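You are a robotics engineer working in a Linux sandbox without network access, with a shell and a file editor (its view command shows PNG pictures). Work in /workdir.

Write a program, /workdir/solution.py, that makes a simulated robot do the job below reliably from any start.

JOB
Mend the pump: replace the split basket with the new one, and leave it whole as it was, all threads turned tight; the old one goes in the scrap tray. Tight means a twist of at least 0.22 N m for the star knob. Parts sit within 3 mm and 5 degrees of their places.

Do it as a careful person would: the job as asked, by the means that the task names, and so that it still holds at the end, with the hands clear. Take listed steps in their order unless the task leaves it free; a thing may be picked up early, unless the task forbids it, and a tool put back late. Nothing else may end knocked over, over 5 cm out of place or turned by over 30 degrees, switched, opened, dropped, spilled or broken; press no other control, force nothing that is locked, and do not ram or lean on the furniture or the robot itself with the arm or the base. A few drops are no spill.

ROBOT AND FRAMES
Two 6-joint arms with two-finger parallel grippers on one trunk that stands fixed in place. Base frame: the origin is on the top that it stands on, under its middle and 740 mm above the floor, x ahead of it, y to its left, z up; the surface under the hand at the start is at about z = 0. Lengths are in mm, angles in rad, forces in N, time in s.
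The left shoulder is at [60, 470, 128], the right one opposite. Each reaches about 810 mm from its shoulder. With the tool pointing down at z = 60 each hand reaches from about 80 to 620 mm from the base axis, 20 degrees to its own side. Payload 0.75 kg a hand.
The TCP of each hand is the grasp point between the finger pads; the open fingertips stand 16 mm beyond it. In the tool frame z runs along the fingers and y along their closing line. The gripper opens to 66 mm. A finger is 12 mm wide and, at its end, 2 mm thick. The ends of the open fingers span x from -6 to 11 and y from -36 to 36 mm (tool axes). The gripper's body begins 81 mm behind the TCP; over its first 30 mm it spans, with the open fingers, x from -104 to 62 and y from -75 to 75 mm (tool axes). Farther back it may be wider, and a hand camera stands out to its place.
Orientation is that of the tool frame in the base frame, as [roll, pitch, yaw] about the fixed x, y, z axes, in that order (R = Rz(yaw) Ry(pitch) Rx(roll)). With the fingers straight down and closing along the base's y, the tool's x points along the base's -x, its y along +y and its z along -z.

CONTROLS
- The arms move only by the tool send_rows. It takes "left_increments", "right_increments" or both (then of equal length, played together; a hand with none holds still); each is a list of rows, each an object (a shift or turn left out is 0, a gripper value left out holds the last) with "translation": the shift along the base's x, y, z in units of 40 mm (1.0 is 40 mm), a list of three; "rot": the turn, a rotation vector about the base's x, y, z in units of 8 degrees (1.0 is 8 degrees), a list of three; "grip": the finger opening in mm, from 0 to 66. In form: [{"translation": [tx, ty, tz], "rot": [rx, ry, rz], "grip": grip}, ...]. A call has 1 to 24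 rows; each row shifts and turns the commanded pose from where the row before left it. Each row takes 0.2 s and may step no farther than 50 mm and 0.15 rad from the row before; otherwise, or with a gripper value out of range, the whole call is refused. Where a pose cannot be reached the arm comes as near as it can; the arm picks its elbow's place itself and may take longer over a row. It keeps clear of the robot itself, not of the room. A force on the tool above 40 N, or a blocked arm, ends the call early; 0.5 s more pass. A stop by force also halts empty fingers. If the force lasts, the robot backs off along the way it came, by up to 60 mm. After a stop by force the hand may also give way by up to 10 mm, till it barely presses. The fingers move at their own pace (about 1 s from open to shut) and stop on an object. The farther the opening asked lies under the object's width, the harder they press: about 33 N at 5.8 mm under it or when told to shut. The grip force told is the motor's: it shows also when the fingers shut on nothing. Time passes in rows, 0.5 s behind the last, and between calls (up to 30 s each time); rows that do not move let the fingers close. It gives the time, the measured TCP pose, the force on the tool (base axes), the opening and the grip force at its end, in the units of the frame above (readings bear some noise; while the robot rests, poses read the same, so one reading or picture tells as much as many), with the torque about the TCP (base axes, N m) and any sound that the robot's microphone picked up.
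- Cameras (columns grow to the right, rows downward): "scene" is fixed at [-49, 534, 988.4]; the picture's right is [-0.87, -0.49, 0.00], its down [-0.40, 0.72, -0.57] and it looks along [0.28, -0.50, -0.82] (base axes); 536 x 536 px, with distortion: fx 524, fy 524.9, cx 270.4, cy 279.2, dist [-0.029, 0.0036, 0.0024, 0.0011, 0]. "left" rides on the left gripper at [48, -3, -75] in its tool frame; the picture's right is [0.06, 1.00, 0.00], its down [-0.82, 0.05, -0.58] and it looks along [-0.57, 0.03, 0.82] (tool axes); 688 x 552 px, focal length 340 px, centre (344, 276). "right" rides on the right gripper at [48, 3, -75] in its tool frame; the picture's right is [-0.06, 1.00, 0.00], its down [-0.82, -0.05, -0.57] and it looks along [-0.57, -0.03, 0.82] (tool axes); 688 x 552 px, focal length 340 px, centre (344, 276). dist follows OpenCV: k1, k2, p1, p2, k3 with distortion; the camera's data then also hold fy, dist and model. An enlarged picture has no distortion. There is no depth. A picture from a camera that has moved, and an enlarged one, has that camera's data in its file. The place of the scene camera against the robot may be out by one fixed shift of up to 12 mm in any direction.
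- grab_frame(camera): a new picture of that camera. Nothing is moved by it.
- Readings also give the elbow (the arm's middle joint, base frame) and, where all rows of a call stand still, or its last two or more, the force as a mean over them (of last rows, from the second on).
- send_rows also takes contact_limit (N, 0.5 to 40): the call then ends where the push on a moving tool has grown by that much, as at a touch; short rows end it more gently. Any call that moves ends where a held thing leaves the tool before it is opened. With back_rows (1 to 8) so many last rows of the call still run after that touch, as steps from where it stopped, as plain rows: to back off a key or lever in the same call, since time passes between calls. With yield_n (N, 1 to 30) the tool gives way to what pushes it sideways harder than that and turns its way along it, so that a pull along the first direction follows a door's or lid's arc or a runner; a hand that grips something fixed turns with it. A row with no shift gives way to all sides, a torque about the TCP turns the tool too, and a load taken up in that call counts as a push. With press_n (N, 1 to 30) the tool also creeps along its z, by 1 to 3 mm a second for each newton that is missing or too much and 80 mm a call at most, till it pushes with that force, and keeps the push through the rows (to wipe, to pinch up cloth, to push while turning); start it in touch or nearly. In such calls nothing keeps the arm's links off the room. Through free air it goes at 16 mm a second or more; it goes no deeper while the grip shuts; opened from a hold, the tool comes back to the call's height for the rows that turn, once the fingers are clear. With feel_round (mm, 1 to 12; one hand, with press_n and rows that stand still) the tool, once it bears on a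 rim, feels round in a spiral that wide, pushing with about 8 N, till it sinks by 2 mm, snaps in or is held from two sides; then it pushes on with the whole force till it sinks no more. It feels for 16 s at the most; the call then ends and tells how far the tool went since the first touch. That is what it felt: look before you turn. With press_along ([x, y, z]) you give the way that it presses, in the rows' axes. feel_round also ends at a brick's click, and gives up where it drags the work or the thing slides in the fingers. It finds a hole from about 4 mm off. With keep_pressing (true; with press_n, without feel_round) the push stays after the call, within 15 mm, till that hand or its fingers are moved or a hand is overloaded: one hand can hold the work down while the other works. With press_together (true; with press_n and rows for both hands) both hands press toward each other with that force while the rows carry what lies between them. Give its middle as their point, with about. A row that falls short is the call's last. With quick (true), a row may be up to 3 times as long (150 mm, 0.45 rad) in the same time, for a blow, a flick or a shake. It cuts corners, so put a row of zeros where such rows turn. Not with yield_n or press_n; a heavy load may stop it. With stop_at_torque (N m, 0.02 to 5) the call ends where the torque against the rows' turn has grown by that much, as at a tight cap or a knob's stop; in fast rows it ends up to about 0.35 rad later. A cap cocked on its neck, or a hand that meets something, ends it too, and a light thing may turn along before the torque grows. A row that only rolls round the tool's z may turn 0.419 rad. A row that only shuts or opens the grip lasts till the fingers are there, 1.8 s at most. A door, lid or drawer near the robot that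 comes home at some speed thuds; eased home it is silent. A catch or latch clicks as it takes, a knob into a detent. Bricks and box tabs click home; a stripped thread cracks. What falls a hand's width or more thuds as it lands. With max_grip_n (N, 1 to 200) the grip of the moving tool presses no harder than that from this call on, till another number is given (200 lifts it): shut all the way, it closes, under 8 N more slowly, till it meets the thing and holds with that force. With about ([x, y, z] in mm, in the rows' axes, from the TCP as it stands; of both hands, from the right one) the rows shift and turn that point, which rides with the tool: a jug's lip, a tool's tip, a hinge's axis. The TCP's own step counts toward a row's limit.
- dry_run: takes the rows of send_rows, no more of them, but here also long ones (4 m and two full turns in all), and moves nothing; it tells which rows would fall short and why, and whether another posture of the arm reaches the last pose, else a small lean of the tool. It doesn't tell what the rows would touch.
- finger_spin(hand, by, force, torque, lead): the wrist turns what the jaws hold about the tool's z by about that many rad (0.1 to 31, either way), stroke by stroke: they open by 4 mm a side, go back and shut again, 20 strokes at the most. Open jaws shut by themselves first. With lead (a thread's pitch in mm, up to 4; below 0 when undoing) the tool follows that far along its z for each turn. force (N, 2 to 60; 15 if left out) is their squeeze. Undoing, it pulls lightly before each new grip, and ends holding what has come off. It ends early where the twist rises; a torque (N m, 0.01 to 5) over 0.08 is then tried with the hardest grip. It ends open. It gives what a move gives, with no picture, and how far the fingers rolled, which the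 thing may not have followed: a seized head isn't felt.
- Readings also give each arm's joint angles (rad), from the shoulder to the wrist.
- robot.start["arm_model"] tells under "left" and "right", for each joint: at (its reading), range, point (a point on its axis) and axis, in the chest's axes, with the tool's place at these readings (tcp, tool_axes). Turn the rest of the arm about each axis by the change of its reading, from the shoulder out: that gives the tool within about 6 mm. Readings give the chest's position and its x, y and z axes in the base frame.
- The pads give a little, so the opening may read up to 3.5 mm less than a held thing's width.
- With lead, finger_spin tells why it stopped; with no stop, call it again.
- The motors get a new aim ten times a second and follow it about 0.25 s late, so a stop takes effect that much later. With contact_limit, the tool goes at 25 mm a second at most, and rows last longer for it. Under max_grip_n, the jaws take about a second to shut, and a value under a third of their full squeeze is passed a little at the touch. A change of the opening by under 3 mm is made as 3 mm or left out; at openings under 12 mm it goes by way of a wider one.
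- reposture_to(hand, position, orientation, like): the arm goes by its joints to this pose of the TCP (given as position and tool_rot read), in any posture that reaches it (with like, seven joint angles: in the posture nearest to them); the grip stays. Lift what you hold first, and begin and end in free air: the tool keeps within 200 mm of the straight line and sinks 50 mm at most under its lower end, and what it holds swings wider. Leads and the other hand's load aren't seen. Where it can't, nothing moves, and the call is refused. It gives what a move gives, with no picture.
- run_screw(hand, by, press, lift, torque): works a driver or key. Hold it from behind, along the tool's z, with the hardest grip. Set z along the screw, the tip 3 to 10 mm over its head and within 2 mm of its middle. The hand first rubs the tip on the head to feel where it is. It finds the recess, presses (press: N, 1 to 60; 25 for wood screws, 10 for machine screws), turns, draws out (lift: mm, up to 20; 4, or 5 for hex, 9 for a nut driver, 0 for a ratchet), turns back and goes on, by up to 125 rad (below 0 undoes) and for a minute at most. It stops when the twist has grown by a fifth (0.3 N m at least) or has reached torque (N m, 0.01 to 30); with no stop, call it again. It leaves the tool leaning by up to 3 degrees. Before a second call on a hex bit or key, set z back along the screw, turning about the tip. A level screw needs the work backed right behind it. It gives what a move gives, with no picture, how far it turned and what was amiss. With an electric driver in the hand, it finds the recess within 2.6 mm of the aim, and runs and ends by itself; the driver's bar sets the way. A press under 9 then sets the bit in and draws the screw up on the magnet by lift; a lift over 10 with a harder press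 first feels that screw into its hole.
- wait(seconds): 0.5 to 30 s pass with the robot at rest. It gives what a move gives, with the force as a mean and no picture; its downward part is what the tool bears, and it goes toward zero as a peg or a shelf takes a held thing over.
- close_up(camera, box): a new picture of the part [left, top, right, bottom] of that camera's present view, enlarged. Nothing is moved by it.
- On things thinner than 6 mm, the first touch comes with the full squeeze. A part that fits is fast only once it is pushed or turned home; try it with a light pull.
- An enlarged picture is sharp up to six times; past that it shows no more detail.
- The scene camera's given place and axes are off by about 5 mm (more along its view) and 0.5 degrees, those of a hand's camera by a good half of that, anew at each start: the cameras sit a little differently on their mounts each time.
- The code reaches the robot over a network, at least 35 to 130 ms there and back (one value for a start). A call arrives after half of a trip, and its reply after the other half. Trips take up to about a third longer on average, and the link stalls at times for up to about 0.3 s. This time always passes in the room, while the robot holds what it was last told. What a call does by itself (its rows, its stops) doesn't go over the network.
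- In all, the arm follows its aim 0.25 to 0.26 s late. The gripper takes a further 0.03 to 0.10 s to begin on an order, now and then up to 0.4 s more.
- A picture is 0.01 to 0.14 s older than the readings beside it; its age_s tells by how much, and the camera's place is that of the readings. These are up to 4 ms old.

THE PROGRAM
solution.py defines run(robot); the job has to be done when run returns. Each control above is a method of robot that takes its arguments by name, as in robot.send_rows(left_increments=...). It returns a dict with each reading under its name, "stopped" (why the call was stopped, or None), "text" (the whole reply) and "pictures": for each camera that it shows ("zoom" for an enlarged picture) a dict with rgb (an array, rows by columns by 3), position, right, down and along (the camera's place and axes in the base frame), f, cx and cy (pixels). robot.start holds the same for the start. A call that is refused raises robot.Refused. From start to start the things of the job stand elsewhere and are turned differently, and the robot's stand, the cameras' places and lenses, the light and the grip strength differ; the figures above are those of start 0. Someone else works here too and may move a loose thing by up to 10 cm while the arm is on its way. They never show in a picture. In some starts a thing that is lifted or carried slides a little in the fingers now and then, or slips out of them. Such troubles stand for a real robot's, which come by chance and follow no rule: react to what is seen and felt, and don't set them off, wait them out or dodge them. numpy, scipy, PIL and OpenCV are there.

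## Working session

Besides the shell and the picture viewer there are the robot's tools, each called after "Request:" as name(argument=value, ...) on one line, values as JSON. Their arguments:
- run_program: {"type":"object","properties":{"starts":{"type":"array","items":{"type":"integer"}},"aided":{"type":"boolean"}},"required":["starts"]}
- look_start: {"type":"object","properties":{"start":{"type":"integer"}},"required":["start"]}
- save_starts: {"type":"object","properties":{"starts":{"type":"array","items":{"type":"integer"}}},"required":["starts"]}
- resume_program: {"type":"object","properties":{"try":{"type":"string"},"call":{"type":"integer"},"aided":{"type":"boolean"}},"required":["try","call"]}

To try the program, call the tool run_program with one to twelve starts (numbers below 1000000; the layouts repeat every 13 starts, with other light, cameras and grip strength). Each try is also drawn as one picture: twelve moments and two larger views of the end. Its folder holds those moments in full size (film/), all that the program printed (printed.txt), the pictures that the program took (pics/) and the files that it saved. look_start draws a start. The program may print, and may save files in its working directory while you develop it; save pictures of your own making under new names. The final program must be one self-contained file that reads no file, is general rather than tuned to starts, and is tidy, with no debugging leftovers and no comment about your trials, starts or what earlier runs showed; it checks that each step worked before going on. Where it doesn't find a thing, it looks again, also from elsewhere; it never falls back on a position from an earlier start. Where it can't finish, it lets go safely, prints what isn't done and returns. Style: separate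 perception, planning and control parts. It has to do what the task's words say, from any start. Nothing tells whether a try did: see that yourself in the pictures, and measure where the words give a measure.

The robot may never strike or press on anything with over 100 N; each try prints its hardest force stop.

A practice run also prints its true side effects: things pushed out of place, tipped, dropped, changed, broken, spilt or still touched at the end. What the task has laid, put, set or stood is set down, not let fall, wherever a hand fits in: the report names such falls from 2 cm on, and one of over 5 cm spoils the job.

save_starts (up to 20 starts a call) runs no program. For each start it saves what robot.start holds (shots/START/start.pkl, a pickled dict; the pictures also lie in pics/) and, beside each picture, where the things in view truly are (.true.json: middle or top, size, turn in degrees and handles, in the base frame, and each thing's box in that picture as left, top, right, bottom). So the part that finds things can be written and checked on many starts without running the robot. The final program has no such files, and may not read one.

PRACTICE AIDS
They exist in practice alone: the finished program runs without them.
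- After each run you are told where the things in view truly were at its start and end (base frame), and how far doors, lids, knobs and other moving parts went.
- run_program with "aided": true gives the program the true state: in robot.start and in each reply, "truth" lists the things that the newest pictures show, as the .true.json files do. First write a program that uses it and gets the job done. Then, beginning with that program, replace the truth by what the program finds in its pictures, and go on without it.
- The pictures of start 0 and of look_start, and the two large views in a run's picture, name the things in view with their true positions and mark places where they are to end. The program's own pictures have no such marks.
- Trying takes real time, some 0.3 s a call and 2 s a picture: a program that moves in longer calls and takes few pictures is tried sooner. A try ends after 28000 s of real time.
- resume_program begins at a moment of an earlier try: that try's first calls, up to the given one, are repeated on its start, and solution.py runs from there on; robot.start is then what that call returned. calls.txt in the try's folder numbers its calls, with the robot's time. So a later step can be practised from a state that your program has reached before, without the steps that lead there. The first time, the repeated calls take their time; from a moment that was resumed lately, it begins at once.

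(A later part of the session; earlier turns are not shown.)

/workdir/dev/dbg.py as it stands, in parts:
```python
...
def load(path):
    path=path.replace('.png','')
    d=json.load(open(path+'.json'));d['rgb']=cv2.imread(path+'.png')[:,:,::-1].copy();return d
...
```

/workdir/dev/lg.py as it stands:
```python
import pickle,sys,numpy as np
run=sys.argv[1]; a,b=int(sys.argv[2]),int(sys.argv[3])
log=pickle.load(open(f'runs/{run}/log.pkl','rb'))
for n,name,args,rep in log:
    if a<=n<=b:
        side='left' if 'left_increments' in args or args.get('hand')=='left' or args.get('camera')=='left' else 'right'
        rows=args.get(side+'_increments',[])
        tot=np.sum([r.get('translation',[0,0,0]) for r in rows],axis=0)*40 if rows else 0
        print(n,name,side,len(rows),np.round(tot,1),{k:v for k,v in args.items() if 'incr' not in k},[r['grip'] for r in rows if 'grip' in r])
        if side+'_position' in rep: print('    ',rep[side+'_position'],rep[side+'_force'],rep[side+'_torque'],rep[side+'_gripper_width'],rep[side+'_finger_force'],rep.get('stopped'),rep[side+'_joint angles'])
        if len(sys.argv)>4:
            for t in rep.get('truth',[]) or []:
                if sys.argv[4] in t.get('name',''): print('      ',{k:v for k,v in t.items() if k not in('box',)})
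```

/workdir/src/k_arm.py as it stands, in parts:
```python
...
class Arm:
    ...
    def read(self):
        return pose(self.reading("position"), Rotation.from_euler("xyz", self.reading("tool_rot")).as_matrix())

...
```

```bash
cd /workdir && cat src/c_parts.py src/g_kin.py
```

```text
# =============================================================================
# Perception: the parts.  Each frame lies in the middle of the part's underside;
# the pump's lies on the table under the strainer pot, x toward the motor.
# =============================================================================

STUD_Y, STUD_TOP, RIM_Z = 84.0, 233.6, 165.0
BASKET_Z, LID_Z, BAR_Z, KNOB_Z = 53.0, 158.0, 209.0, 223.0
TRAY_FLOOR, TRAY_RIM, TAB_LENGTH = 4.0, 35.0, 40.0
PITCH, THREAD = 1.25, 7.5   # of the studs; a knob comes free that far over its seat


def star(z, cue):
    def outline(a):
        return (18.43 + 1.52 * np.cos(6 * a))[:, None] * np.c_[np.cos(a), np.sin(a), np.zeros(len(a))]
    angle = (np.arange(60) + 0.5) * math.pi / 30
    tangent = outline(angle + 1e-3) - outline(angle - 1e-3)
    tangent /= np.linalg.norm(tangent, axis=1)[:, None]
    return curve(outline(angle) + UP * z, tangent, np.cross(tangent, UP), cue)


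def stud(y):
    return (cylinder(6.5, 170, 208.7, (0, y), ANY) + ring(6.5, 208.7, ANY, 12, (0, y))
            + cylinder(4, 208.7, STUD_TOP - 1, (0, y), ANY) + ring(3.1, STUD_TOP, ANY, 10, (0, y)))


KNOB = star(26.9, ANY) + star(15.1, RED) + cylinder(18, 14, 27.5) + cylinder(10.7, 0, 13, cue=RED)
BAR = (rectangle(100, 13, 14, ANY, 5) + box((-100, -13, 0), (100, 13, 14))
       + joined(ring(4.8, 14, ANY, 12, (s * STUD_Y, 0), hole=True) for s in (-1, 1)))
LID = (ring(65.9, 13.4, ANY, 72) + ring(47.9, 13.4, ANY, 48) + cylinder(66, 6, 13.4) + cylinder(52, 0, 6)
       + cylinder(42, 13, 29) + cylinder(17.6, 32, 51, cue=ANY) + ring(17.6, 51, ANY, 24))
BASKET = (ring(51, 100, ANY, 60) + ring(39.7, 100, BRIGHT, 48, hole=True) + rectangle(19.7, 4.6, 126, ANY, 3, 2)
          + joined(line((s * 22, t * 4.1, 99.5), (s * 38, t * 4.1, 99.5), (0, t, 0), BRIGHT, 2.5)
                   for s in (-1, 1) for t in (-1, 1))
          + box((-20, -4.6, 97), (20, 4.6, 126)) + cylinder(51, 96, 99.5) + cylinder(41, 0, 96))
TRAY_WALL = box((70, -74.5, 0), (74.5, 74.5, 25)) + box((72, -79, 25), (79, 79, TRAY_RIM))
TRAY = (rectangle(80, 80, TRAY_RIM, YELLOW, 7, 10) + rectangle(74.5, 74.5, 1, YELLOW, 7, 10)
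        + box((-74.5, -74.5, 0), (74.5, 74.5, TRAY_FLOOR))
        + joined(TRAY_WALL.placed(upright(0, 0, 0, side * TURN / 4)) for side in range(4)))
PUMP = (ring(27, 174.4, BRIGHT, 36, (97.9, 0)) + ring(16.7, 174.4, BRIGHT, 24, (97.9, 0), hole=True)
        + stud(STUD_Y) + stud(-STUD_Y) + cylinder(27, 140, 174, (97.9, 0)) + cylinder(67, 0, RIM_Z, bore=54)
        + box((-12, 66, 145), (12, 96, RIM_Z)) + box((-12, -96, 145), (12, -66, RIM_Z))
        + box((-90, -28, 60), (-60, 28, 135)) + box((60, -72, 0), (130, 72, 150)) + box((130, -62, 0), (236, 62, 160)))
OPEN_POT = ring(67, RIM_Z, ANY, 72)

# With the sides that show once a part has fallen over
WHOLE_KNOB = (KNOB + star(26.9, RED) + ring(10.7, 0, RED, 30) + ring(4.2, 0, BRIGHT, 24, hole=True)
              + cylinder(18.5, 15, 27, cue=RED))
WHOLE_BASKET = (Shape(BASKET.edges, boxes=BASKET.boxes) + cylinder(51, 96, 99.5)
                + ring(51, 96, ANY, 60) + ring(34.5, 0, ANY, 48)
                + joined(cylinder(35.2 + z / 10, z, z + 12, cue=ANY) for z in range(0, 96, 12))
                + joined(line((s * 20, t * 4.6, 102), (s * 20, t * 4.6, 124), (s, t, 0), ANY, 2)
                         for s in (-1, 1) for t in (-1, 1)))


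@dataclass(frozen=True, eq=False)
class Kind:
    """What a loose part looks like and how it is held."""
    shape: Shape
    period: float          # the turn after which it looks the same; 0 for a round one
    handle: float = 0.0    # the height on it at which the pads take it
    depth: float = 0.0     # the tool's z there
    width: float = 0.0     # the opening that the fingers read on it
    flat: bool = False     # whether it can only be taken across its y
    weight: float = 0.5    # N
    entry: float = 0.0     # how far over its place on the pump its close fit begins
    play: float = 0.0      # how far it may be off sideways there
    support: float = 0.55  # the least share of its edges that a true fit finds
    proof: float = 0.7     # the share that a chance match hardly finds
    whole: Shape = None    # what it looks like when it does not stand upright
    leans: tuple = ()      # the angles, in degrees, at which it may lie on a level top
    props: tuple = ()      # more angles at which to look for it, propped on other things

    @property
    def middle(self):
        return UP * self.shape.edges[:, 2].max() / 2

    def resting(self, lean):
        """Its frame when it leans by so much on a level top, with its middle over the origin."""
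        axes = turn_y(lean * DEG)
        return pose(-(axes @ self.middle) * (1, 1, 0) - UP * (self.whole.skin(8) @ axes[2]).min(), axes)


STAR_KNOB = Kind(KNOB, TURN / 6, handle=21, depth=5, width=38.5, weight=0.2, entry=3.1, play=1.0,
                 proof=0.62, whole=WHOLE_KNOB, leans=(0, 57, 90, 180))
CLAMP_BAR = Kind(BAR, math.pi, handle=8.5, depth=11, width=25.6, flat=True, weight=2.0, entry=24.6, play=1.0,
                 support=0.75, proof=0.88, whole=BAR, leans=(0,), props=(12,))
STRAINER_LID = Kind(LID, 0.0, handle=43.5, depth=8, width=35, weight=1.5, entry=7.0, play=1.5,
                    support=0.65, proof=0.84, whole=LID, leans=(0,), props=(20, 40))
STRAINER_BASKET = Kind(BASKET, math.pi, handle=115, depth=5, width=8.5, flat=True, entry=16.0, play=2.0,
                       whole=WHOLE_BASKET, leans=(0, 82), props=(36, 62))
SCRAP_TRAY = Kind(TRAY, TURN / 4)


@dataclass(eq=False)
class Part:
    name: str
    kind: Kind
    seat: np.ndarray = None     # where it belongs, in the pump's frame
    mount: np.ndarray = None    # where it is in the pump's frame, while it is on the pump
    frame: np.ndarray = None    # where it stands or lies, while it is neither on the pump nor held
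    berth: np.ndarray = None    # the place on the table that is kept for it
    trail: np.ndarray = None    # the point at which it was last known to be
    tight: bool = False         # whether it has been tightened, for a knob
    cramped: bool = False       # whether it stands too near other things

    @property
    def fallen(self):
        """Whether it lies somewhere, rather than stands free on the table or in the tray."""
        return self.frame is not None and (self.cramped or lean_of(self.frame) > DEG or self.frame[2, 3] > TRAY_FLOOR)

    @property
    def rolls(self):
        """Whether it is a fallen basket, which turns in the fingers till they have its tab flat or by its ends."""
        return self.fallen and self.kind is STRAINER_BASKET and lean_of(self.frame) > 30 * DEG

    @property
    def flat(self):
        return self.kind.flat and not self.rolls

    @property
    def width(self):
        """The most that the fingers may read on it."""
        return TAB_LENGTH if self.rolls else self.kind.width


# =============================================================================
# Planning: what an arm can reach
# =============================================================================

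DOWN = np.diag([-1.0, 1.0, -1.0])
OPEN = 66.0
ARM_RADIUS = 40.0


def pointing(heading, tilt):
    """Tool axes with the fingers leaning from straight down toward heading, closing across it."""
    return turn_z(heading) @ turn_y(-tilt) @ DOWN


class Chain:
    """One arm's links.  Angles: waist, shoulder, elbow bend, forearm roll, wrist bend, wrist roll."""

    def __init__(self, start, side):
        model = start["arm_model"][side]
        points = np.array(model["point"]) + start["chest position"]
        tcp = np.array(model["tcp"]) + start["chest position"]
        self.shoulder = points[1]
        self.upper, self.fore, self.hand = (length(points[3] - points[1]), length(points[5] - points[3]),
                                            length(tcp - points[5]))
        used = [0, 1, 3, 4, 5, 6]
        zero = self.angles(pose(tcp, Rotation.from_matrix(np.array(model["tool_axes"]).T).as_matrix()))
        zero = (zero - np.array(model["at"])[used]) * [0, 1, 1, 0, 1, 0]
        self.low, self.high = np.array(model["range"])[used].T + zero
        self.crook = zero[1]    # the upper arm runs this far behind the line to the elbow, and then turns a corner

    def wrist_offset(self, tool):
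        return tool[:3, 3] - self.hand * tool[:3, 2] - self.shoulder

    def angles(self, tool):
        offset = self.wrist_offset(tool)
        span = min(length(offset), self.upper + self.fore - 1.2)
        bend = math.acos(max(-1.0, (span ** 2 - self.upper ** 2 - self.fore ** 2) / (2 * self.upper * self.fore)))
        shoulder = (math.atan2(math.hypot(offset[0], offset[1]), offset[2])
                    - math.atan2(self.fore * math.sin(bend), self.upper + self.fore * math.cos(bend)))
        rest = (turn_z(bearing(offset)) @ turn_y(shoulder + bend)).T @ tool[:3, :3]
        return np.array([bearing(offset), shoulder, bend, math.atan2(rest[1, 2], rest[0, 2]),
                         math.acos(np.clip(rest[2, 2], -1, 1)), math.atan2(rest[2, 1], -rest[2, 0])])

    def links(self, q):
        """Joint axes, points on them, and the tool's pose."""
        waist = turn_z(q[0])
        fore = waist @ turn_y(q[1] + q[2])
        rolled = fore @ turn_z(q[3])
        axes = rolled @ turn_y(q[4]) @ turn_z(q[5])
        elbow = self.shoulder + self.upper * (waist @ turn_y(q[1]))[:, 2]
        wrist = elbow + self.fore * fore[:, 2]
        return (np.array([UP, waist[:, 1], waist[:, 1], fore[:, 2], rolled[:, 1], axes[:, 2]]),
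                np.array([self.shoulder, self.shoulder, elbow, wrist, wrist, wrist]),
                pose(wrist + self.hand * axes[:, 2], axes))

    def tool(self, q):
        return self.links(q)[2]

    def forearm(self, q):
        """Points on the forearm's middle line."""
        return np.linspace(*self.links(q)[1][2:4], 7)

    def middle_line(self, q):
        """Points along the whole arm, from the shoulder to the wrist."""
        corner = self.shoulder + self.upper * (turn_z(q[0]) @ turn_y(q[1] - self.crook))[:, 2]
        return np.vstack([np.linspace(self.shoulder, corner, 7), self.forearm(q)])

    def jacobian(self, q):
        axes, points, tool = self.links(q)
        return np.vstack([np.cross(axes, tool[:3, 3] - points).T, axes.T])

    def allowed(self, q):
        """The nearest angles that are safely inside the joints' ranges."""
        return np.clip(q, np.maximum(self.low + 0.015, [-4, -4, 0.12, -4, -4, -4]), self.high - 0.015)

    def burden(self, q):
        """A measure of the torque that the arm's own weight puts on each joint."""
        axes, points, tool = self.links(q)
        masses = (points[1:4] + [points[2], points[3], tool[:3, 3]]) / 2
        levers = [(masses[first:] - point).sum(0) for first, point in zip((3, 0, 1, 2, 2, 3), points)]
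        return (np.cross(levers, -UP) * axes).sum(1)

    def elbow_room(self, q):
        """How much farther the elbow may swing out beside or behind the shoulder, where a wall may stand."""
        x, y = self.upper * math.sin(q[1]) * turn_z(q[0])[:2, 0]
        return min(110 - y * np.sign(self.shoulder[1]), 160 + x)

    def ease(self, tool):
        """How well a pose is within reach: 1 is comfortable, below 0 is out of reach."""
        q = self.angles(tool)
        span = length(self.wrist_offset(tool))
        return min(1.0, (self.upper + self.fore - 4 - span) / 30, (span - 220) / 60, (q[4] - 0.35) / 0.3,
                   (min((q - self.low).min(), (self.high - q).min()) - 0.08) / 0.15, (self.elbow_room(q) - 10) / 40)
```

```bash
cd /workdir && cat src/f_world.py
```

```text
# =============================================================================
# Perception: what is where
# =============================================================================

ROBOT = (cylinder(55, 0, 80) + joined(cylinder(32, z, z + 80, (-0.3 * (z - 20), 0)) for z in range(80, 720, 80))
         + joined(cylinder(102, 0, 20, (x, y)) + cylinder(68, 0, 170, (x, y)) + box((-140, y - 45, 0), (0, y + 45, 75))
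                  for x, y in SHOULDERS))
SIDES = box((-900, 690, -100), (900, 990, 990)) + box((-900, -990, -100), (900, -690, 990))     # where walls may stand
NO_GO = ROBOT + SIDES


class World:
    """The pump, the loose parts and the table, in the base frame."""

    def __init__(self):
        self.pump = None
        self.table = Table()
        self.knobs = [Part("star knob", STAR_KNOB, upright(0, y, KNOB_Z)) for y in (STUD_Y, -STUD_Y)]
        self.bar = Part("clamp bar", CLAMP_BAR, upright(0, 0, BAR_Z, TURN / 4))
        self.lid = Part("strainer lid", STRAINER_LID, upright(0, 0, LID_Z))
        self.old = Part("split basket", STRAINER_BASKET, upright(0, 0, BASKET_Z))
        self.new = Part("new basket", STRAINER_BASKET, self.old.seat)
        self.tray = Part("scrap tray", SCRAP_TRAY)
        self.parts = self.knobs + [self.bar, self.lid, self.old, self.new, self.tray]
        for part in self.knobs + [self.bar, self.lid, self.old]:
            part.mount = part.seat

    def frame_of(self, part):
        return part.frame if part.mount is None else self.pump @ part.mount

    def standing(self):
        """The parts that stand upright off the pump."""
        return [part for part in self.parts if part.frame is not None and not part.fallen]

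    def twins(self, part):
        """The frames of the other parts that look like a part."""
        frames = [self.frame_of(other) for other in self.parts if other.kind is part.kind and other is not part]
        return [frame for frame in frames if frame is not None]

    def landing_areas(self, part, centre, half):
        """Where a part may have fallen, up to half mm from centre: on the table, on or in the pot, or on its seat."""
        pot, seat = self.pump[:3, 3], part.seat[2, 3]
        levels = {RIM_Z + 6, min(RIM_Z + 6, seat + 58), seat} if length((centre - pot)[:2]) < half + 110 else ()
        return [(centre * (1, 1, 0), half)] + [(pot + UP * z, 110) for z in levels]

    def could_rest(self, part, frame):
        """Whether a part could lie still at frame: in the pot, against another thing, or on the table alone."""
        points = transform(frame, part.kind.whole.skin(8))
        gap = (self.things(part) + ROBOT).gap(points).min()
        if gap < 12:
            return gap > -16 or length((transform(frame, part.kind.middle) - self.pump[:3, 3])[:2]) < 54
        askew = min(abs(lean_of(frame) / DEG - lean) for lean in part.kind.leans)
        return abs(points[:, 2].min()) < 16 and askew < (15 if part.kind is STAR_KNOB else 7)

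    def note_landing(self, part, frame):
        """Take in that a part is at frame, on its seat or not; a knob on its stud can only be level."""
        mount = inverse(self.pump) @ frame
        part.frame, part.mount = frame, None
        part.cramped = self.things(part).gap(transform(frame, part.kind.shape.skin())).min() < 12
        if length((mount - part.seat)[:2, 3]) < 12 and mount[2, 3] > part.seat[2, 3] - 12 and lean_of(mount) < 18 * DEG:
            level = upright(*part.seat[:2, 3], mount[2, 3], yaw_of(mount))
            part.frame, part.mount = None, level if part.kind is STAR_KNOB else mount

    def pump_shape(self, but=None):
        """The pump with the parts that show on it, in its own frame."""
        shut = self.lid.mount is not None
        shown = [part for part in self.parts if part.mount is not None and part is not but
                 and not (shut and part.kind is STRAINER_BASKET)]
        return joined([PUMP] + [OPEN_POT] * (not shut) + [part.kind.shape.placed(part.mount) for part in shown])

    def loose(self, but=()):
        """The things that stand on the table."""
        return joined(part.kind.shape.placed(part.frame)
                      for part in self.parts if part.frame is not None and part not in but)

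    def things(self, *but):
        """Everything that stands about, but for the given parts."""
        pump = [] if self.pump is None else [self.pump_shape(but[0] if but else None).placed(self.pump)]
        return joined(pump + [self.loose(but)])

    def taken(self, part):
        """What leaves a part no room on the table: the other things and their berths; the baskets take turns."""
        others = [other for other in self.parts if other is not part and {other.kind, part.kind} != {STRAINER_BASKET}]
        berths = [other.kind.shape.placed(other.berth) for other in others if other.berth is not None]
        return joined([self.things(part), ROBOT] + berths)
```

```bash
cd /workdir && awk '$1>=400 && $1<=418' runs/042_start213/notes.txt | cut -c1-200; python3 dev/lg.py 042_start213 410 418 | cut -c1-200
```

```text
 402     swept right 1 p [179.6 -51.7 337. ] [-1.5 -1.1  3.7  0.9 -0.1  0.1] F [0.3, 0.0, 0.7] tw 0.01 w 42.3 0.0
 403      match right (1.5, 0.5) 0.54/278 [-0.2 -0.1 -0.1 -0.1 -0.   0.2] pic 93
 403     ->  None err [ 3.8  0.5  0.2  0.2 -2.2 -0.5]
 403      match right (12, 5) 0.54/278 [-0.2 -0.1 -0.1 -0.1 -0.   0.3] pic 93
 403     ->  None err [ 3.8  0.5  0.2  0.2 -2.2 -0.5]
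 403     fit part 0.99/89 [-1.1  0.3 -0.2  0.7 -0.4 -0.6] pic 93
 403    on pump True
 403   seated True [ -0.4  -1.  209.   89.4   0. ]
 403   clamp bar believed [186.7 -27.  216.    4.9   0. ] true [([184.0, -24.0, 216.0], 5.0, 0)]
 403  ===== star knob seat t 912.6 real 1072
 404    plan right tilt 8 cost 31 None
 404    # find pump
 405     swept right 1 p [173.5 -78.6 373.5] [-0.5 -3.8  3.3  1.1 -0.2 -0.2] F [-0.4, -0.4, -2.0] tw -0.01 w 42.3 0.1
 406      match right (1.5, 0.5) 0.90/264 [ 0.2  0.1 -0.   0.1 -0.   0.2] pic 95
 406     ->  [187.8 -27.3   0.  -84.4   0. ] err [ 3.9  0.5  0.2  0.3 -2.  -0.8]
 406    pump [187.8 -27.3   0.  -84.4   0. ] true [([183.0, -24.0, 184.0], -84.0, 0)] [([191.0, -97.0, 117.0], -85.0, 0)]
 406    # find star knob
 407     swept right 1 p [ 258.7 -370.7  227. ] [-2.4 -1.3  4.6  0.7 -0.8 -0.3] F [-2.2, 0.5, -0.4] tw 0.02 w 42.3 0.0
 408      match right (12, 5) 0.90/89 [-0.1 -0.7  1.   0.  -0.   0.7] pic 96
 408     ->  [ 283.1 -359.1    0.   -77.6    0. ] err [ 6.  -4.9 -0.5 -1.8 -1.8  0.4]
 408    star knob believed [ 283.1 -359.1   13.4  -77.6    0. ] true [([377.0, 4.0, 15.0], -78.0, 0), ([279.0, -357.0, 15.0], -78.0, 0)]
 408    plan right tilt 8 cost 31 None
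 408    # take right
 408     # reach right
 410       swept right 1 p [ 278.6 -362.    62.4] [ 0.5 -0.4  1.7  0.2 -0.1 -0.4] F [1.0, 0.4, -1.4] tw -0.03 w 55.4 0.2
 411        match right (4, 2) 0.89/88 [ 0.5 -0.5  0.2  0.   0.1 -0.2] pic 97
 411       ->  [ 283.6 -359.5    0.   -77.7    0. ] err [ 5.1 -2.5 -0.2 -1.3 -1.6  1.9]
 411      star knob believed [ 283.6 -359.5   13.4  -77.7    0. ] true [([377.0, 4.0, 15.0], -78.0, 0), ([279.0, -357.0, 15.0], -78.0, 0)]
 411      settled p [ 278.5 -361.9   62.3] [-0.1  0.   1.6  0.2 -0.1 -0.3] F [1.0, 0.4, -1.4] tw -0.03 w 55.4 0.2
 414      settled p [ 283.2 -360.2   26.5] [ 0.2 -0.4  0.5 -0.1 -0.1  0.2] F [-0.2, -0.3, -2.4] tw 0.02 w 55.4 0.1
 415     clasp p [ 283.5 -360.1   26.7]  F [0.5, 0.6, 0.0] tw -0.02 w 37.4 32.8
 416     lifted p [ 285.1 -358.9   72.4]  F [1.1, 0.6, 0.9] tw 0.02 w 37.4 32.8
 417      fit part 0.93/59 [ 0.3  0.3 -0.4  0.2  0.1  0.5] pic 98
 417     held star knob [ 286.2 -358.3   59.   -77.9    1.2] true [([377.0, 4.0, 15.0], -78.0, 0), ([282.0, -356.0, 60.0], -78.0, 1)] hold [ 2.7  0.2 26.8]
 418    swept right 2 p [269.7 -21.6 275.9] [-1.3 -1.5  2.4  0.3 -0.1  0.3] F [0.5, 0.5, -0.1] tw 0.00 w 37.4 32.9
410 send_rows right 9 [  21.5    7.1 -162.2] {} []
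     [273.4, -359.4, 62.5] [1.0, 0.4, -1.4] [0.0, 0.09, -0.02] 55.4 0.2 None [0.454, -0.297, 0.0, 2.478, 0.04, 0.834, 0.009]
411 grab_frame right 0 0 {'camera': 'right'} []
412 send_rows right 9 [  6.1   1.  -34.9] {} []
     [279.0, -357.2, 26.4] [0.2, 0.5, -1.1] [0.0, 0.05, 0.01] 55.4 0.1 None [0.457, -0.178, 0.0, 2.522, 0.037, 0.668, 0.014]
413 send_rows right 5 [-0.1 -0.1  0.1] {} []
     [279.3, -357.5, 26.6] [0.6, 0.1, -0.1] [0.0, 0.08, -0.02] 55.4 0.1 None [0.454, -0.18, 0.0, 2.522, 0.037, 0.668, 0.012]
414 send_rows right 5 [-0.4 -0.2  0.1] {} []
     [278.4, -358.6, 26.6] [-0.2, -0.3, -2.4] [0.05, -0.09, 0.02] 55.4 0.1 None [0.454, -0.18, 0.0, 2.522, 0.037, 0.675, 0.0]
415 send_rows right 1 [0 0 0] {'max_grip_n': 200} [0.0]
     [278.7, -358.6, 26.8] [0.5, 0.6, 0.0] [0.03, -0.02, -0.02] 37.4 32.8 None [0.457, -0.18, 0.0, 2.52, 0.028, 0.675, 0.019]
416 send_rows right 9 [-0.7  0.4 40.8] {} []
     [279.9, -356.4, 72.5] [1.1, 0.6, 0.9] [-0.05, 0.1, 0.02] 37.4 32.8 None [0.457, -0.305, 0.0, 2.449, 0.031, 0.857, 0.016]
417 grab_frame right 0 0 {'camera': 'right'} []
418 send_rows right 22 [-15.3 331.7 214.9] {} []
     [266.4, -22.4, 275.8] [0.5, 0.5, -0.1] [0.08, -0.03, 0.0] 37.4 32.9 None [1.126, 0.452, 0.0, 0.771, 0.033, 1.787, -0.007]
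```

```bash
cd /workdir && python3 dev/lg.py 042_start213 418 431 knob | grep -v "377.0, 4.0" | cut -c1-200
```

```text
418 send_rows right 22 [-15.3 331.7 214.9] {} []
     [266.4, -22.4, 275.8] [0.5, 0.5, -0.1] [0.08, -0.03, 0.0] 37.4 32.9 None [1.126, 0.452, 0.0, 0.771, 0.033, 1.787, -0.007]
       {'name': 'star knob', 'centre': [267.0, -18.0, 263.0], 'size': [40.0, 40.0, 29.0], 'yaw': -39.0, 'tilt': 0, 'foot_top_z': [249.0, 278.0]}
419 grab_frame right 0 0 {'camera': 'scene'} []
       {'name': 'star knob', 'centre': [267.0, -18.0, 263.0], 'size': [40.0, 40.0, 29.0], 'yaw': -39.0, 'tilt': 0, 'foot_top_z': [249.0, 278.0]}
420 grab_frame right 0 0 {'camera': 'right'} []
       {'name': 'star knob', 'centre': [267.0, -18.0, 263.0], 'size': [40.0, 40.0, 29.0], 'yaw': -39.0, 'tilt': 0, 'foot_top_z': [249.0, 278.0]}
421 send_rows right 5 [ 0.2  0.2 -8. ] {} []
     [267.7, -22.1, 258.7] [0.6, 3.6, -1.0] [0.08, -0.06, 0.0] 37.4 33.1 None [1.119, 0.45, 0.0, 0.834, 0.044, 1.747, -0.01]
       {'name': 'star knob', 'centre': [268.0, -17.0, 246.0], 'size': [40.0, 40.0, 29.0], 'yaw': -39.0, 'tilt': 4, 'foot_top_z': [230.0, 262.0]}
422 grab_frame right 0 0 {'camera': 'right'} []
       {'name': 'star knob', 'centre': [268.0, -17.0, 246.0], 'size': [40.0, 40.0, 29.0], 'yaw': -39.0, 'tilt': 4, 'foot_top_z': [230.0, 262.0]}
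423 send_rows right 5 [ 0.8 -0.3 -1. ] {} []
     [269.1, -24.5, 267.2] [-3.3, -5.5, -3.4] [0.08, -0.05, -0.01] 37.4 32.8 None [1.112, 0.531, 0.0, 0.667, 0.052, 1.895, -0.019]
       {'name': 'star knob', 'centre': [269.0, -20.0, 254.0], 'size': [40.0, 40.0, 29.0], 'yaw': -39.0, 'tilt': 0, 'foot_top_z': [239.0, 269.0]}
424 send_rows right 5 [ 0.   0.2 -0.1] {} []
     [269.3, -23.8, 268.9] [-2.2, -2.6, -0.6] [0.04, -0.06, -0.03] 37.4 33.0 None [1.112, 0.531, 0.0, 0.66, 0.052, 1.897, -0.019]
       {'name': 'star knob', 'centre': [269.0, -20.0, 256.0], 'size': [40.0, 40.0, 29.0], 'yaw': -39.0, 'tilt': 1, 'foot_top_z': [241.0, 270.0]}
425 send_rows right 5 [-0.1  0.9 -1.5] {} []
     [269.2, -21.6, 262.5] [-0.6, -3.0, -2.0] [0.06, -0.06, -0.01] 37.4 32.6 None [1.114, 0.541, 0.0, 0.665, 0.052, 1.89, -0.014]
       {'name': 'star knob', 'centre': [269.0, -17.0, 249.0], 'size': [40.0, 40.0, 29.0], 'yaw': -39.0, 'tilt': 0, 'foot_top_z': [235.0, 264.0]}
426 send_rows right 4 [-0.1  0.3 -4.2] {} []
     [268.3, -21.5, 261.2] [-2.5, -4.5, -3.6] [0.1, -0.01, 0.0] 37.4 33.0 None [1.115, 0.532, 0.0, 0.686, 0.054, 1.876, -0.014]
       {'name': 'star knob', 'centre': [268.0, -17.0, 248.0], 'size': [40.0, 40.0, 29.0], 'yaw': -39.0, 'tilt': 4, 'foot_top_z': [232.0, 264.0]}
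427 send_rows right 5 [ 0.4  0.3 -3.8] {} []
     [268.5, -21.6, 259.2] [-1.5, -2.8, -2.1] [0.01, -0.01, -0.02] 37.4 32.5 None [1.115, 0.525, 0.0, 0.703, 0.049, 1.864, -0.014]
       {'name': 'star knob', 'centre': [268.0, -17.0, 246.0], 'size': [40.0, 40.0, 29.0], 'yaw': -39.0, 'tilt': 4, 'foot_top_z': [230.0, 262.0]}
428 send_rows right 5 [-0.2  0.4 -3.3] {} []
     [268.2, -22.1, 260.2] [-2.5, -4.9, -3.6] [0.04, -0.02, -0.02] 37.4 33.1 None [1.117, 0.51, 0.0, 0.726, 0.049, 1.845, -0.009]
       {'name': 'star knob', 'centre': [268.0, -18.0, 247.0], 'size': [40.0, 40.0, 29.0], 'yaw': -40.0, 'tilt': 5, 'foot_top_z': [231.0, 264.0]}
429 send_rows right 4 [-0.1 -0.7 12.1] {} []
     [270.3, -21.1, 265.6] [1.8, 4.4, 1.8] [-0.04, 0.01, 0.03] 37.4 33.1 None [1.114, 0.559, 0.0, 0.621, 0.049, 1.918, -0.014]
       {'name': 'star knob', 'centre': [270.0, -17.0, 252.0], 'size': [40.0, 40.0, 29.0], 'yaw': -39.0, 'tilt': 4, 'foot_top_z': [236.0, 268.0]}
430 grab_frame right 0 0 {'camera': 'right'} []
       {'name': 'star knob', 'centre': [270.0, -17.0, 252.0], 'size': [40.0, 40.0, 29.0], 'yaw': -39.0, 'tilt': 4, 'foot_top_z': [236.0, 268.0]}
431 send_rows right 5 [ 1.2  0.7 -1.6] {} []
     [269.5, -19.4, 263.3] [-0.2, -0.7, -0.8] [0.08, -0.06, -0.03] 37.4 32.6 None [1.115, 0.667, 0.0, 0.435, 0.058, 2.056, -0.007]
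       {'name': 'star knob', 'centre': [268.0, -15.0, 250.0], 'size': [40.0, 40.0, 29.0], 'yaw': -39.0, 'tilt': 1, 'foot_top_z': [235.0, 265.0]}
```

```bash
cd /workdir && cat > dev/byaw.py <<'E'
import pickle,sys,numpy as np
run=sys.argv[1]
log=pickle.load(open(f'runs/{run}/log.pkl','rb'))
last=None; seen=None
for n,name,args,rep in log:
    T={}
    for t in rep.get('truth',[]) or []: T.setdefault(t['name'],t)
    b=[t for k,t in T.items() if 'new' in k]
    if not b:
        if seen: print(n,'not listed'); seen=False
        continue
    b=b[0]; seen=True
    pump=[t for k,t in T.items() if 'pump' in k and 'motor' not in k]
    key=(b['yaw'],tuple(b['centre']))
    if key!=last:
        side='left' if 'left_increments' in args else 'right'
        print(n,name,b['centre'],b['yaw'],b.get('tilt'),[(p['centre'],p['yaw']) for p in pump][:1],{k:v for k,v in args.items() if 'incr' not in k},len(args.get(side+'_increments',[])))
        last=key
E
python3 dev/byaw.py 042_start210 | tail -40 | cut -c1-200; grep "=====" runs/042_start210/notes.txt
```

```text
1 reposture_to [264.0, -365.0, 64.0] 88.0 0 [([328.0, -125.0, 117.0], -146.0)] {'hand': 'right', 'position': [295.05927655038397, -195.97913879725678, 386.15092166441787], 'orientation': [3.1317410608
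414 send_rows [266.0, -365.0, 125.0] 88.0 0 [([328.0, -125.0, 117.0], -145.0)] {} 11
416 send_rows [385.0, -82.0, 261.0] 35.0 1 [([328.0, -125.0, 117.0], -145.0)] {} 19
419 send_rows [386.0, -82.0, 259.0] 35.0 1 [([328.0, -125.0, 117.0], -145.0)] {} 5
420 send_rows [386.0, -82.0, 136.0] 35.0 1 [([328.0, -125.0, 117.0], -145.0)] {} 23
422 send_rows [386.0, -83.0, 136.0] 35.0 1 [([328.0, -125.0, 117.0], -145.0)] {} 5
423 send_rows [387.0, -82.0, 136.0] 35.0 1 [([328.0, -125.0, 117.0], -145.0)] {} 5
424 send_rows [387.0, -83.0, 136.0] 34.0 1 [([328.0, -125.0, 117.0], -145.0)] {} 5
425 send_rows [385.0, -85.0, 131.0] 35.0 2 [([328.0, -125.0, 117.0], -145.0)] {} 5
426 send_rows [386.0, -83.0, 130.0] 35.0 1 [([328.0, -125.0, 117.0], -145.0)] {} 4
427 send_rows [386.0, -84.0, 125.0] 35.0 1 [([328.0, -125.0, 117.0], -145.0)] {} 5
428 send_rows [387.0, -82.0, 125.0] 35.0 1 [([328.0, -125.0, 117.0], -145.0)] {} 4
429 send_rows [386.0, -84.0, 119.0] 35.0 1 [([328.0, -125.0, 117.0], -145.0)] {} 5
430 send_rows [387.0, -82.0, 120.0] 35.0 1 [([328.0, -125.0, 117.0], -145.0)] {} 4
431 send_rows [387.0, -83.0, 117.0] 35.0 0 [([328.0, -125.0, 117.0], -145.0)] {} 5
432 send_rows [387.0, -83.0, 117.0] 34.0 0 [([328.0, -125.0, 117.0], -145.0)] {} 5
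433 send_rows [387.0, -83.0, 117.0] 35.0 0 [([328.0, -125.0, 117.0], -145.0)] {} 4
554 send_rows [387.0, -83.0, 117.0] 34.0 0 [([328.0, -125.0, 117.0], -145.0)] {} 5
555 send_rows [387.0, -84.0, 117.0] 34.0 0 [([328.0, -125.0, 117.0], -146.0)] {} 5
599 send_rows [388.0, -84.0, 117.0] 34.0 0 [([328.0, -126.0, 117.0], -146.0)] {'max_grip_n': 12, 'stop_at_torque': 0.14} 24
656 send_rows [389.0, -85.0, 117.0] 29.0 0 [([328.0, -126.0, 117.0], -146.0)] {'max_grip_n': 12, 'stop_at_torque': 0.14} 24
675 send_rows [389.0, -85.0, 117.0] 30.0 0 [([328.0, -126.0, 117.0], -146.0)] {'max_grip_n': 200} 1
693 not listed
707 send_rows [389.0, -85.0, 117.0] 31.0 0 [([328.0, -126.0, 117.0], -146.0)] {'max_grip_n': 2} 1
734 not listed
781 grab_frame [388.0, -85.0, 117.0] 61.0 0 [([328.0, -126.0, 117.0], -146.0)] {'camera': 'right'} 0
  49  ===== star knob table t 94.9 real 213
 169  ===== star knob table t 428.2 real 580
 278  ===== clamp bar table t 772.8 real 954
 305  ===== strainer lid table t 818.4 real 997
 333  ===== split basket tray t 866.8 real 1042
 400  ===== new basket seat t 1013.4 real 1190
 437  ===== strainer lid seat t 1078.7 real 1254
 470  ===== clamp bar seat t 1131.7 real 1317
 534  ===== star knob seat t 1240.1 real 1431
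 678  ===== star knob seat t 1594.1 real 1820
```

```bash
cd /workdir && cat > dev/byaw2.py <<'E'
import pickle,sys,glob,re,numpy as np,os
for d in sorted(glob.glob('runs/03[49]_*')+glob.glob('runs/04[0-9]_*')):
    try: log=pickle.load(open(d+'/log.pkl','rb'))
    except Exception: continue
    notes=open(d+'/notes.txt').read()
    marks=[(int(a),b) for a,b in re.findall(r'^ *(\d+) +===== (.*?) t ',notes,re.M)]
    if len(marks)<10: continue
    def yaw_at(c,key):
        r=None
        for n,name,args,rep in log:
            if n>c: break
            T={t['name']:t for t in rep.get('truth',[]) or []}
            b=[t for k,t in T.items() if key in k]; p=[t for k,t in T.items() if 'pump' in k]
            if b and p: r=((b[0]['yaw']-p[0]['yaw']+90)%180-90,n)
        return r
    def orbit(a,b):
        return sum(1 for n,name,args,rep in log if a<n<b and args.get('max_grip_n')==12 and any(abs(r.get('translation',[0])[0])>1e-6 for k in args if 'incr' in k for r in args[k]))>3
    c=[m[0] for m in marks]
    print(d[5:],int(d.split('start')[1])%13,'old',yaw_at(1,'split'),yaw_at(c[3]+15,'split'),'new',yaw_at(c[6],'new'),yaw_at(c[8],'new'),yaw_at(c[9],'new'),yaw_at(9999,'new'),'orbit',orbit(c[8],c[9]),orbit(c[9],9999))
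E
python3 dev/byaw2.py | sed 's/\.0//g' | cut -c1-160
```

```text
034_start141 11 old (0, 1) (0, 191) new (0, 306) (0, 370) (0, 455) (0, 555) orbit False False
034_start142 12 old (0, 1) (0, 184) new (0, 294) (0, 362) (0, 451) (0, 548) orbit False False
034_start143 0 old (0, 1) (0, 235) new (0, 318) (0, 406) (7, 519) (7, 619) orbit True False
034_start144 1 old (0, 1) (0, 181) new (-1, 291) (-1, 401) (0, 486) (0, 590) orbit False False
034_start145 2 old (0, 1) (0, 333) new (1, 452) (1, 513) (1, 658) (0, 811) orbit True True
034_start146 3 old (0, 1) (0, 295) new (0, 374) (0, 459) (6, 589) (5, 721) orbit True True
034_start147 4 old (0, 1) (0, 243) new (0, 329) (0, 397) (0, 527) (0, 624) orbit True False
034_start148 5 old (0, 1) (0, 235) new (1, 316) (1, 379) (1, 490) (0, 589) orbit True False
034_start149 6 old (0, 1) (0, 247) new (-1, 328) (-1, 408) (0, 525) (0, 621) orbit True False
034_start150 7 old (0, 1) (0, 264) new (0, 342) (0, 421) (0, 540) (0, 635) orbit True False
034_start151 8 old (0, 1) (0, 326) new (0, 409) (0, 486) (2, 615) (1, 748) orbit True True
034_start152 9 old (0, 1) (0, 192) new (0, 275) (0, 345) (0, 425) (0, 523) orbit False False
039_start173 4 old (0, 1) (0, 233) new (0, 326) (0, 396) (0, 510) (2, 614) orbit True False
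039_start174 5 old (0, 1) (0, 239) new (0, 322) (0, 390) (3, 576) (3, 680) orbit True False
039_start176 7 old (0, 1) (0, 232) new (0, 314) (0, 377) (0, 489) (0, 589) orbit True False
039_start177 8 old (0, 1) (0, 232) new (0, 312) (0, 396) (-3, 522) (19, 660) orbit True True
039_start178 9 old (0, 1) (0, 181) new (0, 266) (0, 341) (0, 423) (0, 520) orbit False False
039_start179 10 old (0, 1) (0, 243) new (0, 328) (0, 410) (0, 538) (1, 657) orbit True False
039_start180 11 old (0, 1) (0, 190) new (0, 298) (0, 362) (0, 453) (0, 556) orbit False False
039_start181 12 old (0, 1) (0, 182) new (0, 291) (0, 359) (0, 440) (1, 536) orbit False False
039_start182 0 old (0, 1) (0, 243) new (-1, 362) (-1, 429) (-1, 559) (-1, 667) orbit True False
039_start183 1 old (0, 1) (0, 198) new (0, 350) (0, 413) (0, 495) (1, 592) orbit False False
039_start184 2 old (0, 1) (0, 272) new (0, 379) (0, 463) (0, 595) (0, 711) orbit True True
040_start175 6 old (0, 1) (0, 238) new (0, 323) (0, 418) (2, 542) (1, 639) orbit True False
040_start185 3 old (0, 1) (0, 242) new (1, 326) (1, 393) (0, 548) (0, 656) orbit True False
040_start186 4 old (0, 1) (0, 296) new (0, 375) (0, 445) (-9, 551) (-8, 677) orbit True True
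040_start187 5 old (0, 1) (0, 228) new (0, 312) (0, 393) (0, 502) (0, 602) orbit True False
040_start188 6 old (0, 1) (0, 249) new (0, 333) (0, 397) (0, 510) (-1, 610) orbit True False
040_start189 7 old (0, 1) (0, 231) new (0, 313) (0, 382) (0, 498) (-1, 599) orbit True False
040_start190 8 old (0, 1) (0, 303) new (0, 386) (0, 477) (0, 609) (0, 750) orbit True True
040_start191 9 old (0, 1) (0, 202) new (-1, 288) (-1, 351) (0, 434) (0, 531) orbit False False
040_start192 10 old (0, 1) (0, 191) new (0, 273) (0, 340) (-6, 456) (-6, 558) orbit True False
040_start194 12 old (0, 1) (0, 183) new (0, 288) (0, 373) (0, 455) (0, 553) orbit False False
040_start195 0 old (0, 1) (0, 238) new (0, 320) (0, 383) (-1, 503) (-1, 603) orbit True False
041_start193 11 old (0, 1) (0, 192) new (0, 309) (0, 378) (0, 461) (0, 559) orbit False False
041_start196 1 old (0, 1) (0, 198) new (0, 323) (0, 386) (-1, 467) (-1, 561) orbit False False
041_start197 2 old (0, 1) (0, 271) new (0, 386) (0, 463) (0, 595) (3, 712) orbit True True
041_start198 3 old (0, 1) (0, 295) new (0, 403) (0, 470) (4, 598) (4, 710) orbit True True
041_start199 4 old (0, 1) (0, 232) new (0, 317) (0, 383) (4, 509) (5, 610) orbit True False
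041_start200 5 old (0, 1) (0, 233) new (1, 316) (1, 388) (1, 539) (0, 640) orbit True False
041_start201 6 old (0, 1) (0, 236) new (0, 319) (0, 388) (0, 514) (-1, 613) orbit True False
041_start202 7 old (0, 1) (0, 223) new (0, 307) (0, 377) (0, 494) (0, 597) orbit True False
041_start203 8 old (0, 1) (0, 342) new (0, 425) (0, 493) (1, 618) (0, 785) orbit True True
041_start204 9 old (0, 1) (0, 200) new (-1, 289) (-1, 356) (-1, 438) (0, 538) orbit False False
041_start205 10 old (0, 1) (0, 189) new (-1, 269) (-1, 333) (-1, 461) (0, 558) orbit True False
041_start206 11 old (0, 1) (0, 338) new (0, 452) (0, 517) (-1, 606) (-1, 706) orbit False False
042_start198 3 old (0, 1) (0, 278) new (1, 393) (1, 464) (16, 595) (16, 770) orbit True True
042_start207 12 old (0, 1) (0, 183) new (0, 295) (0, 363) (0, 444) (0, 543) orbit False False
042_start208 0 old (0, 1) (0, 274) new (0, 357) (0, 426) (0, 550) (1, 688) orbit True False
042_start209 1 old (0, 1) (0, 201) new (0, 336) (0, 399) (1, 482) (0, 582) orbit False False
042_start210 2 old (0, 1) (0, 320) new (0, 437) (0, 534) (-4, 678) (27, 805) orbit True True
042_start211 3 old (0, 1) (0, 230) new (0, 310) (-2, 385) (-1, 503) (-2, 619) orbit True False
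042_start212 4 old (0, 1) (0, 230) new (0, 310) (0, 379) (0, 492) (0, 596) orbit True False
042_start214 6 old (0, 1) (0, 240) new (0, 326) (0, 392) (0, 503) (0, 614) orbit True False
042_start215 7 old (0, 1) (0, 230) new (0, 310) (0, 375) (0, 487) (0, 591) orbit True False
042_start216 8 old (0, 1) (0, 295) new (1, 383) (1, 454) (1, 604) (6, 765) orbit True True
042_start219 11 old (0, 1) (0, 193) new (0, 312) (0, 381) (0, 468) (0, 568) orbit False False
```

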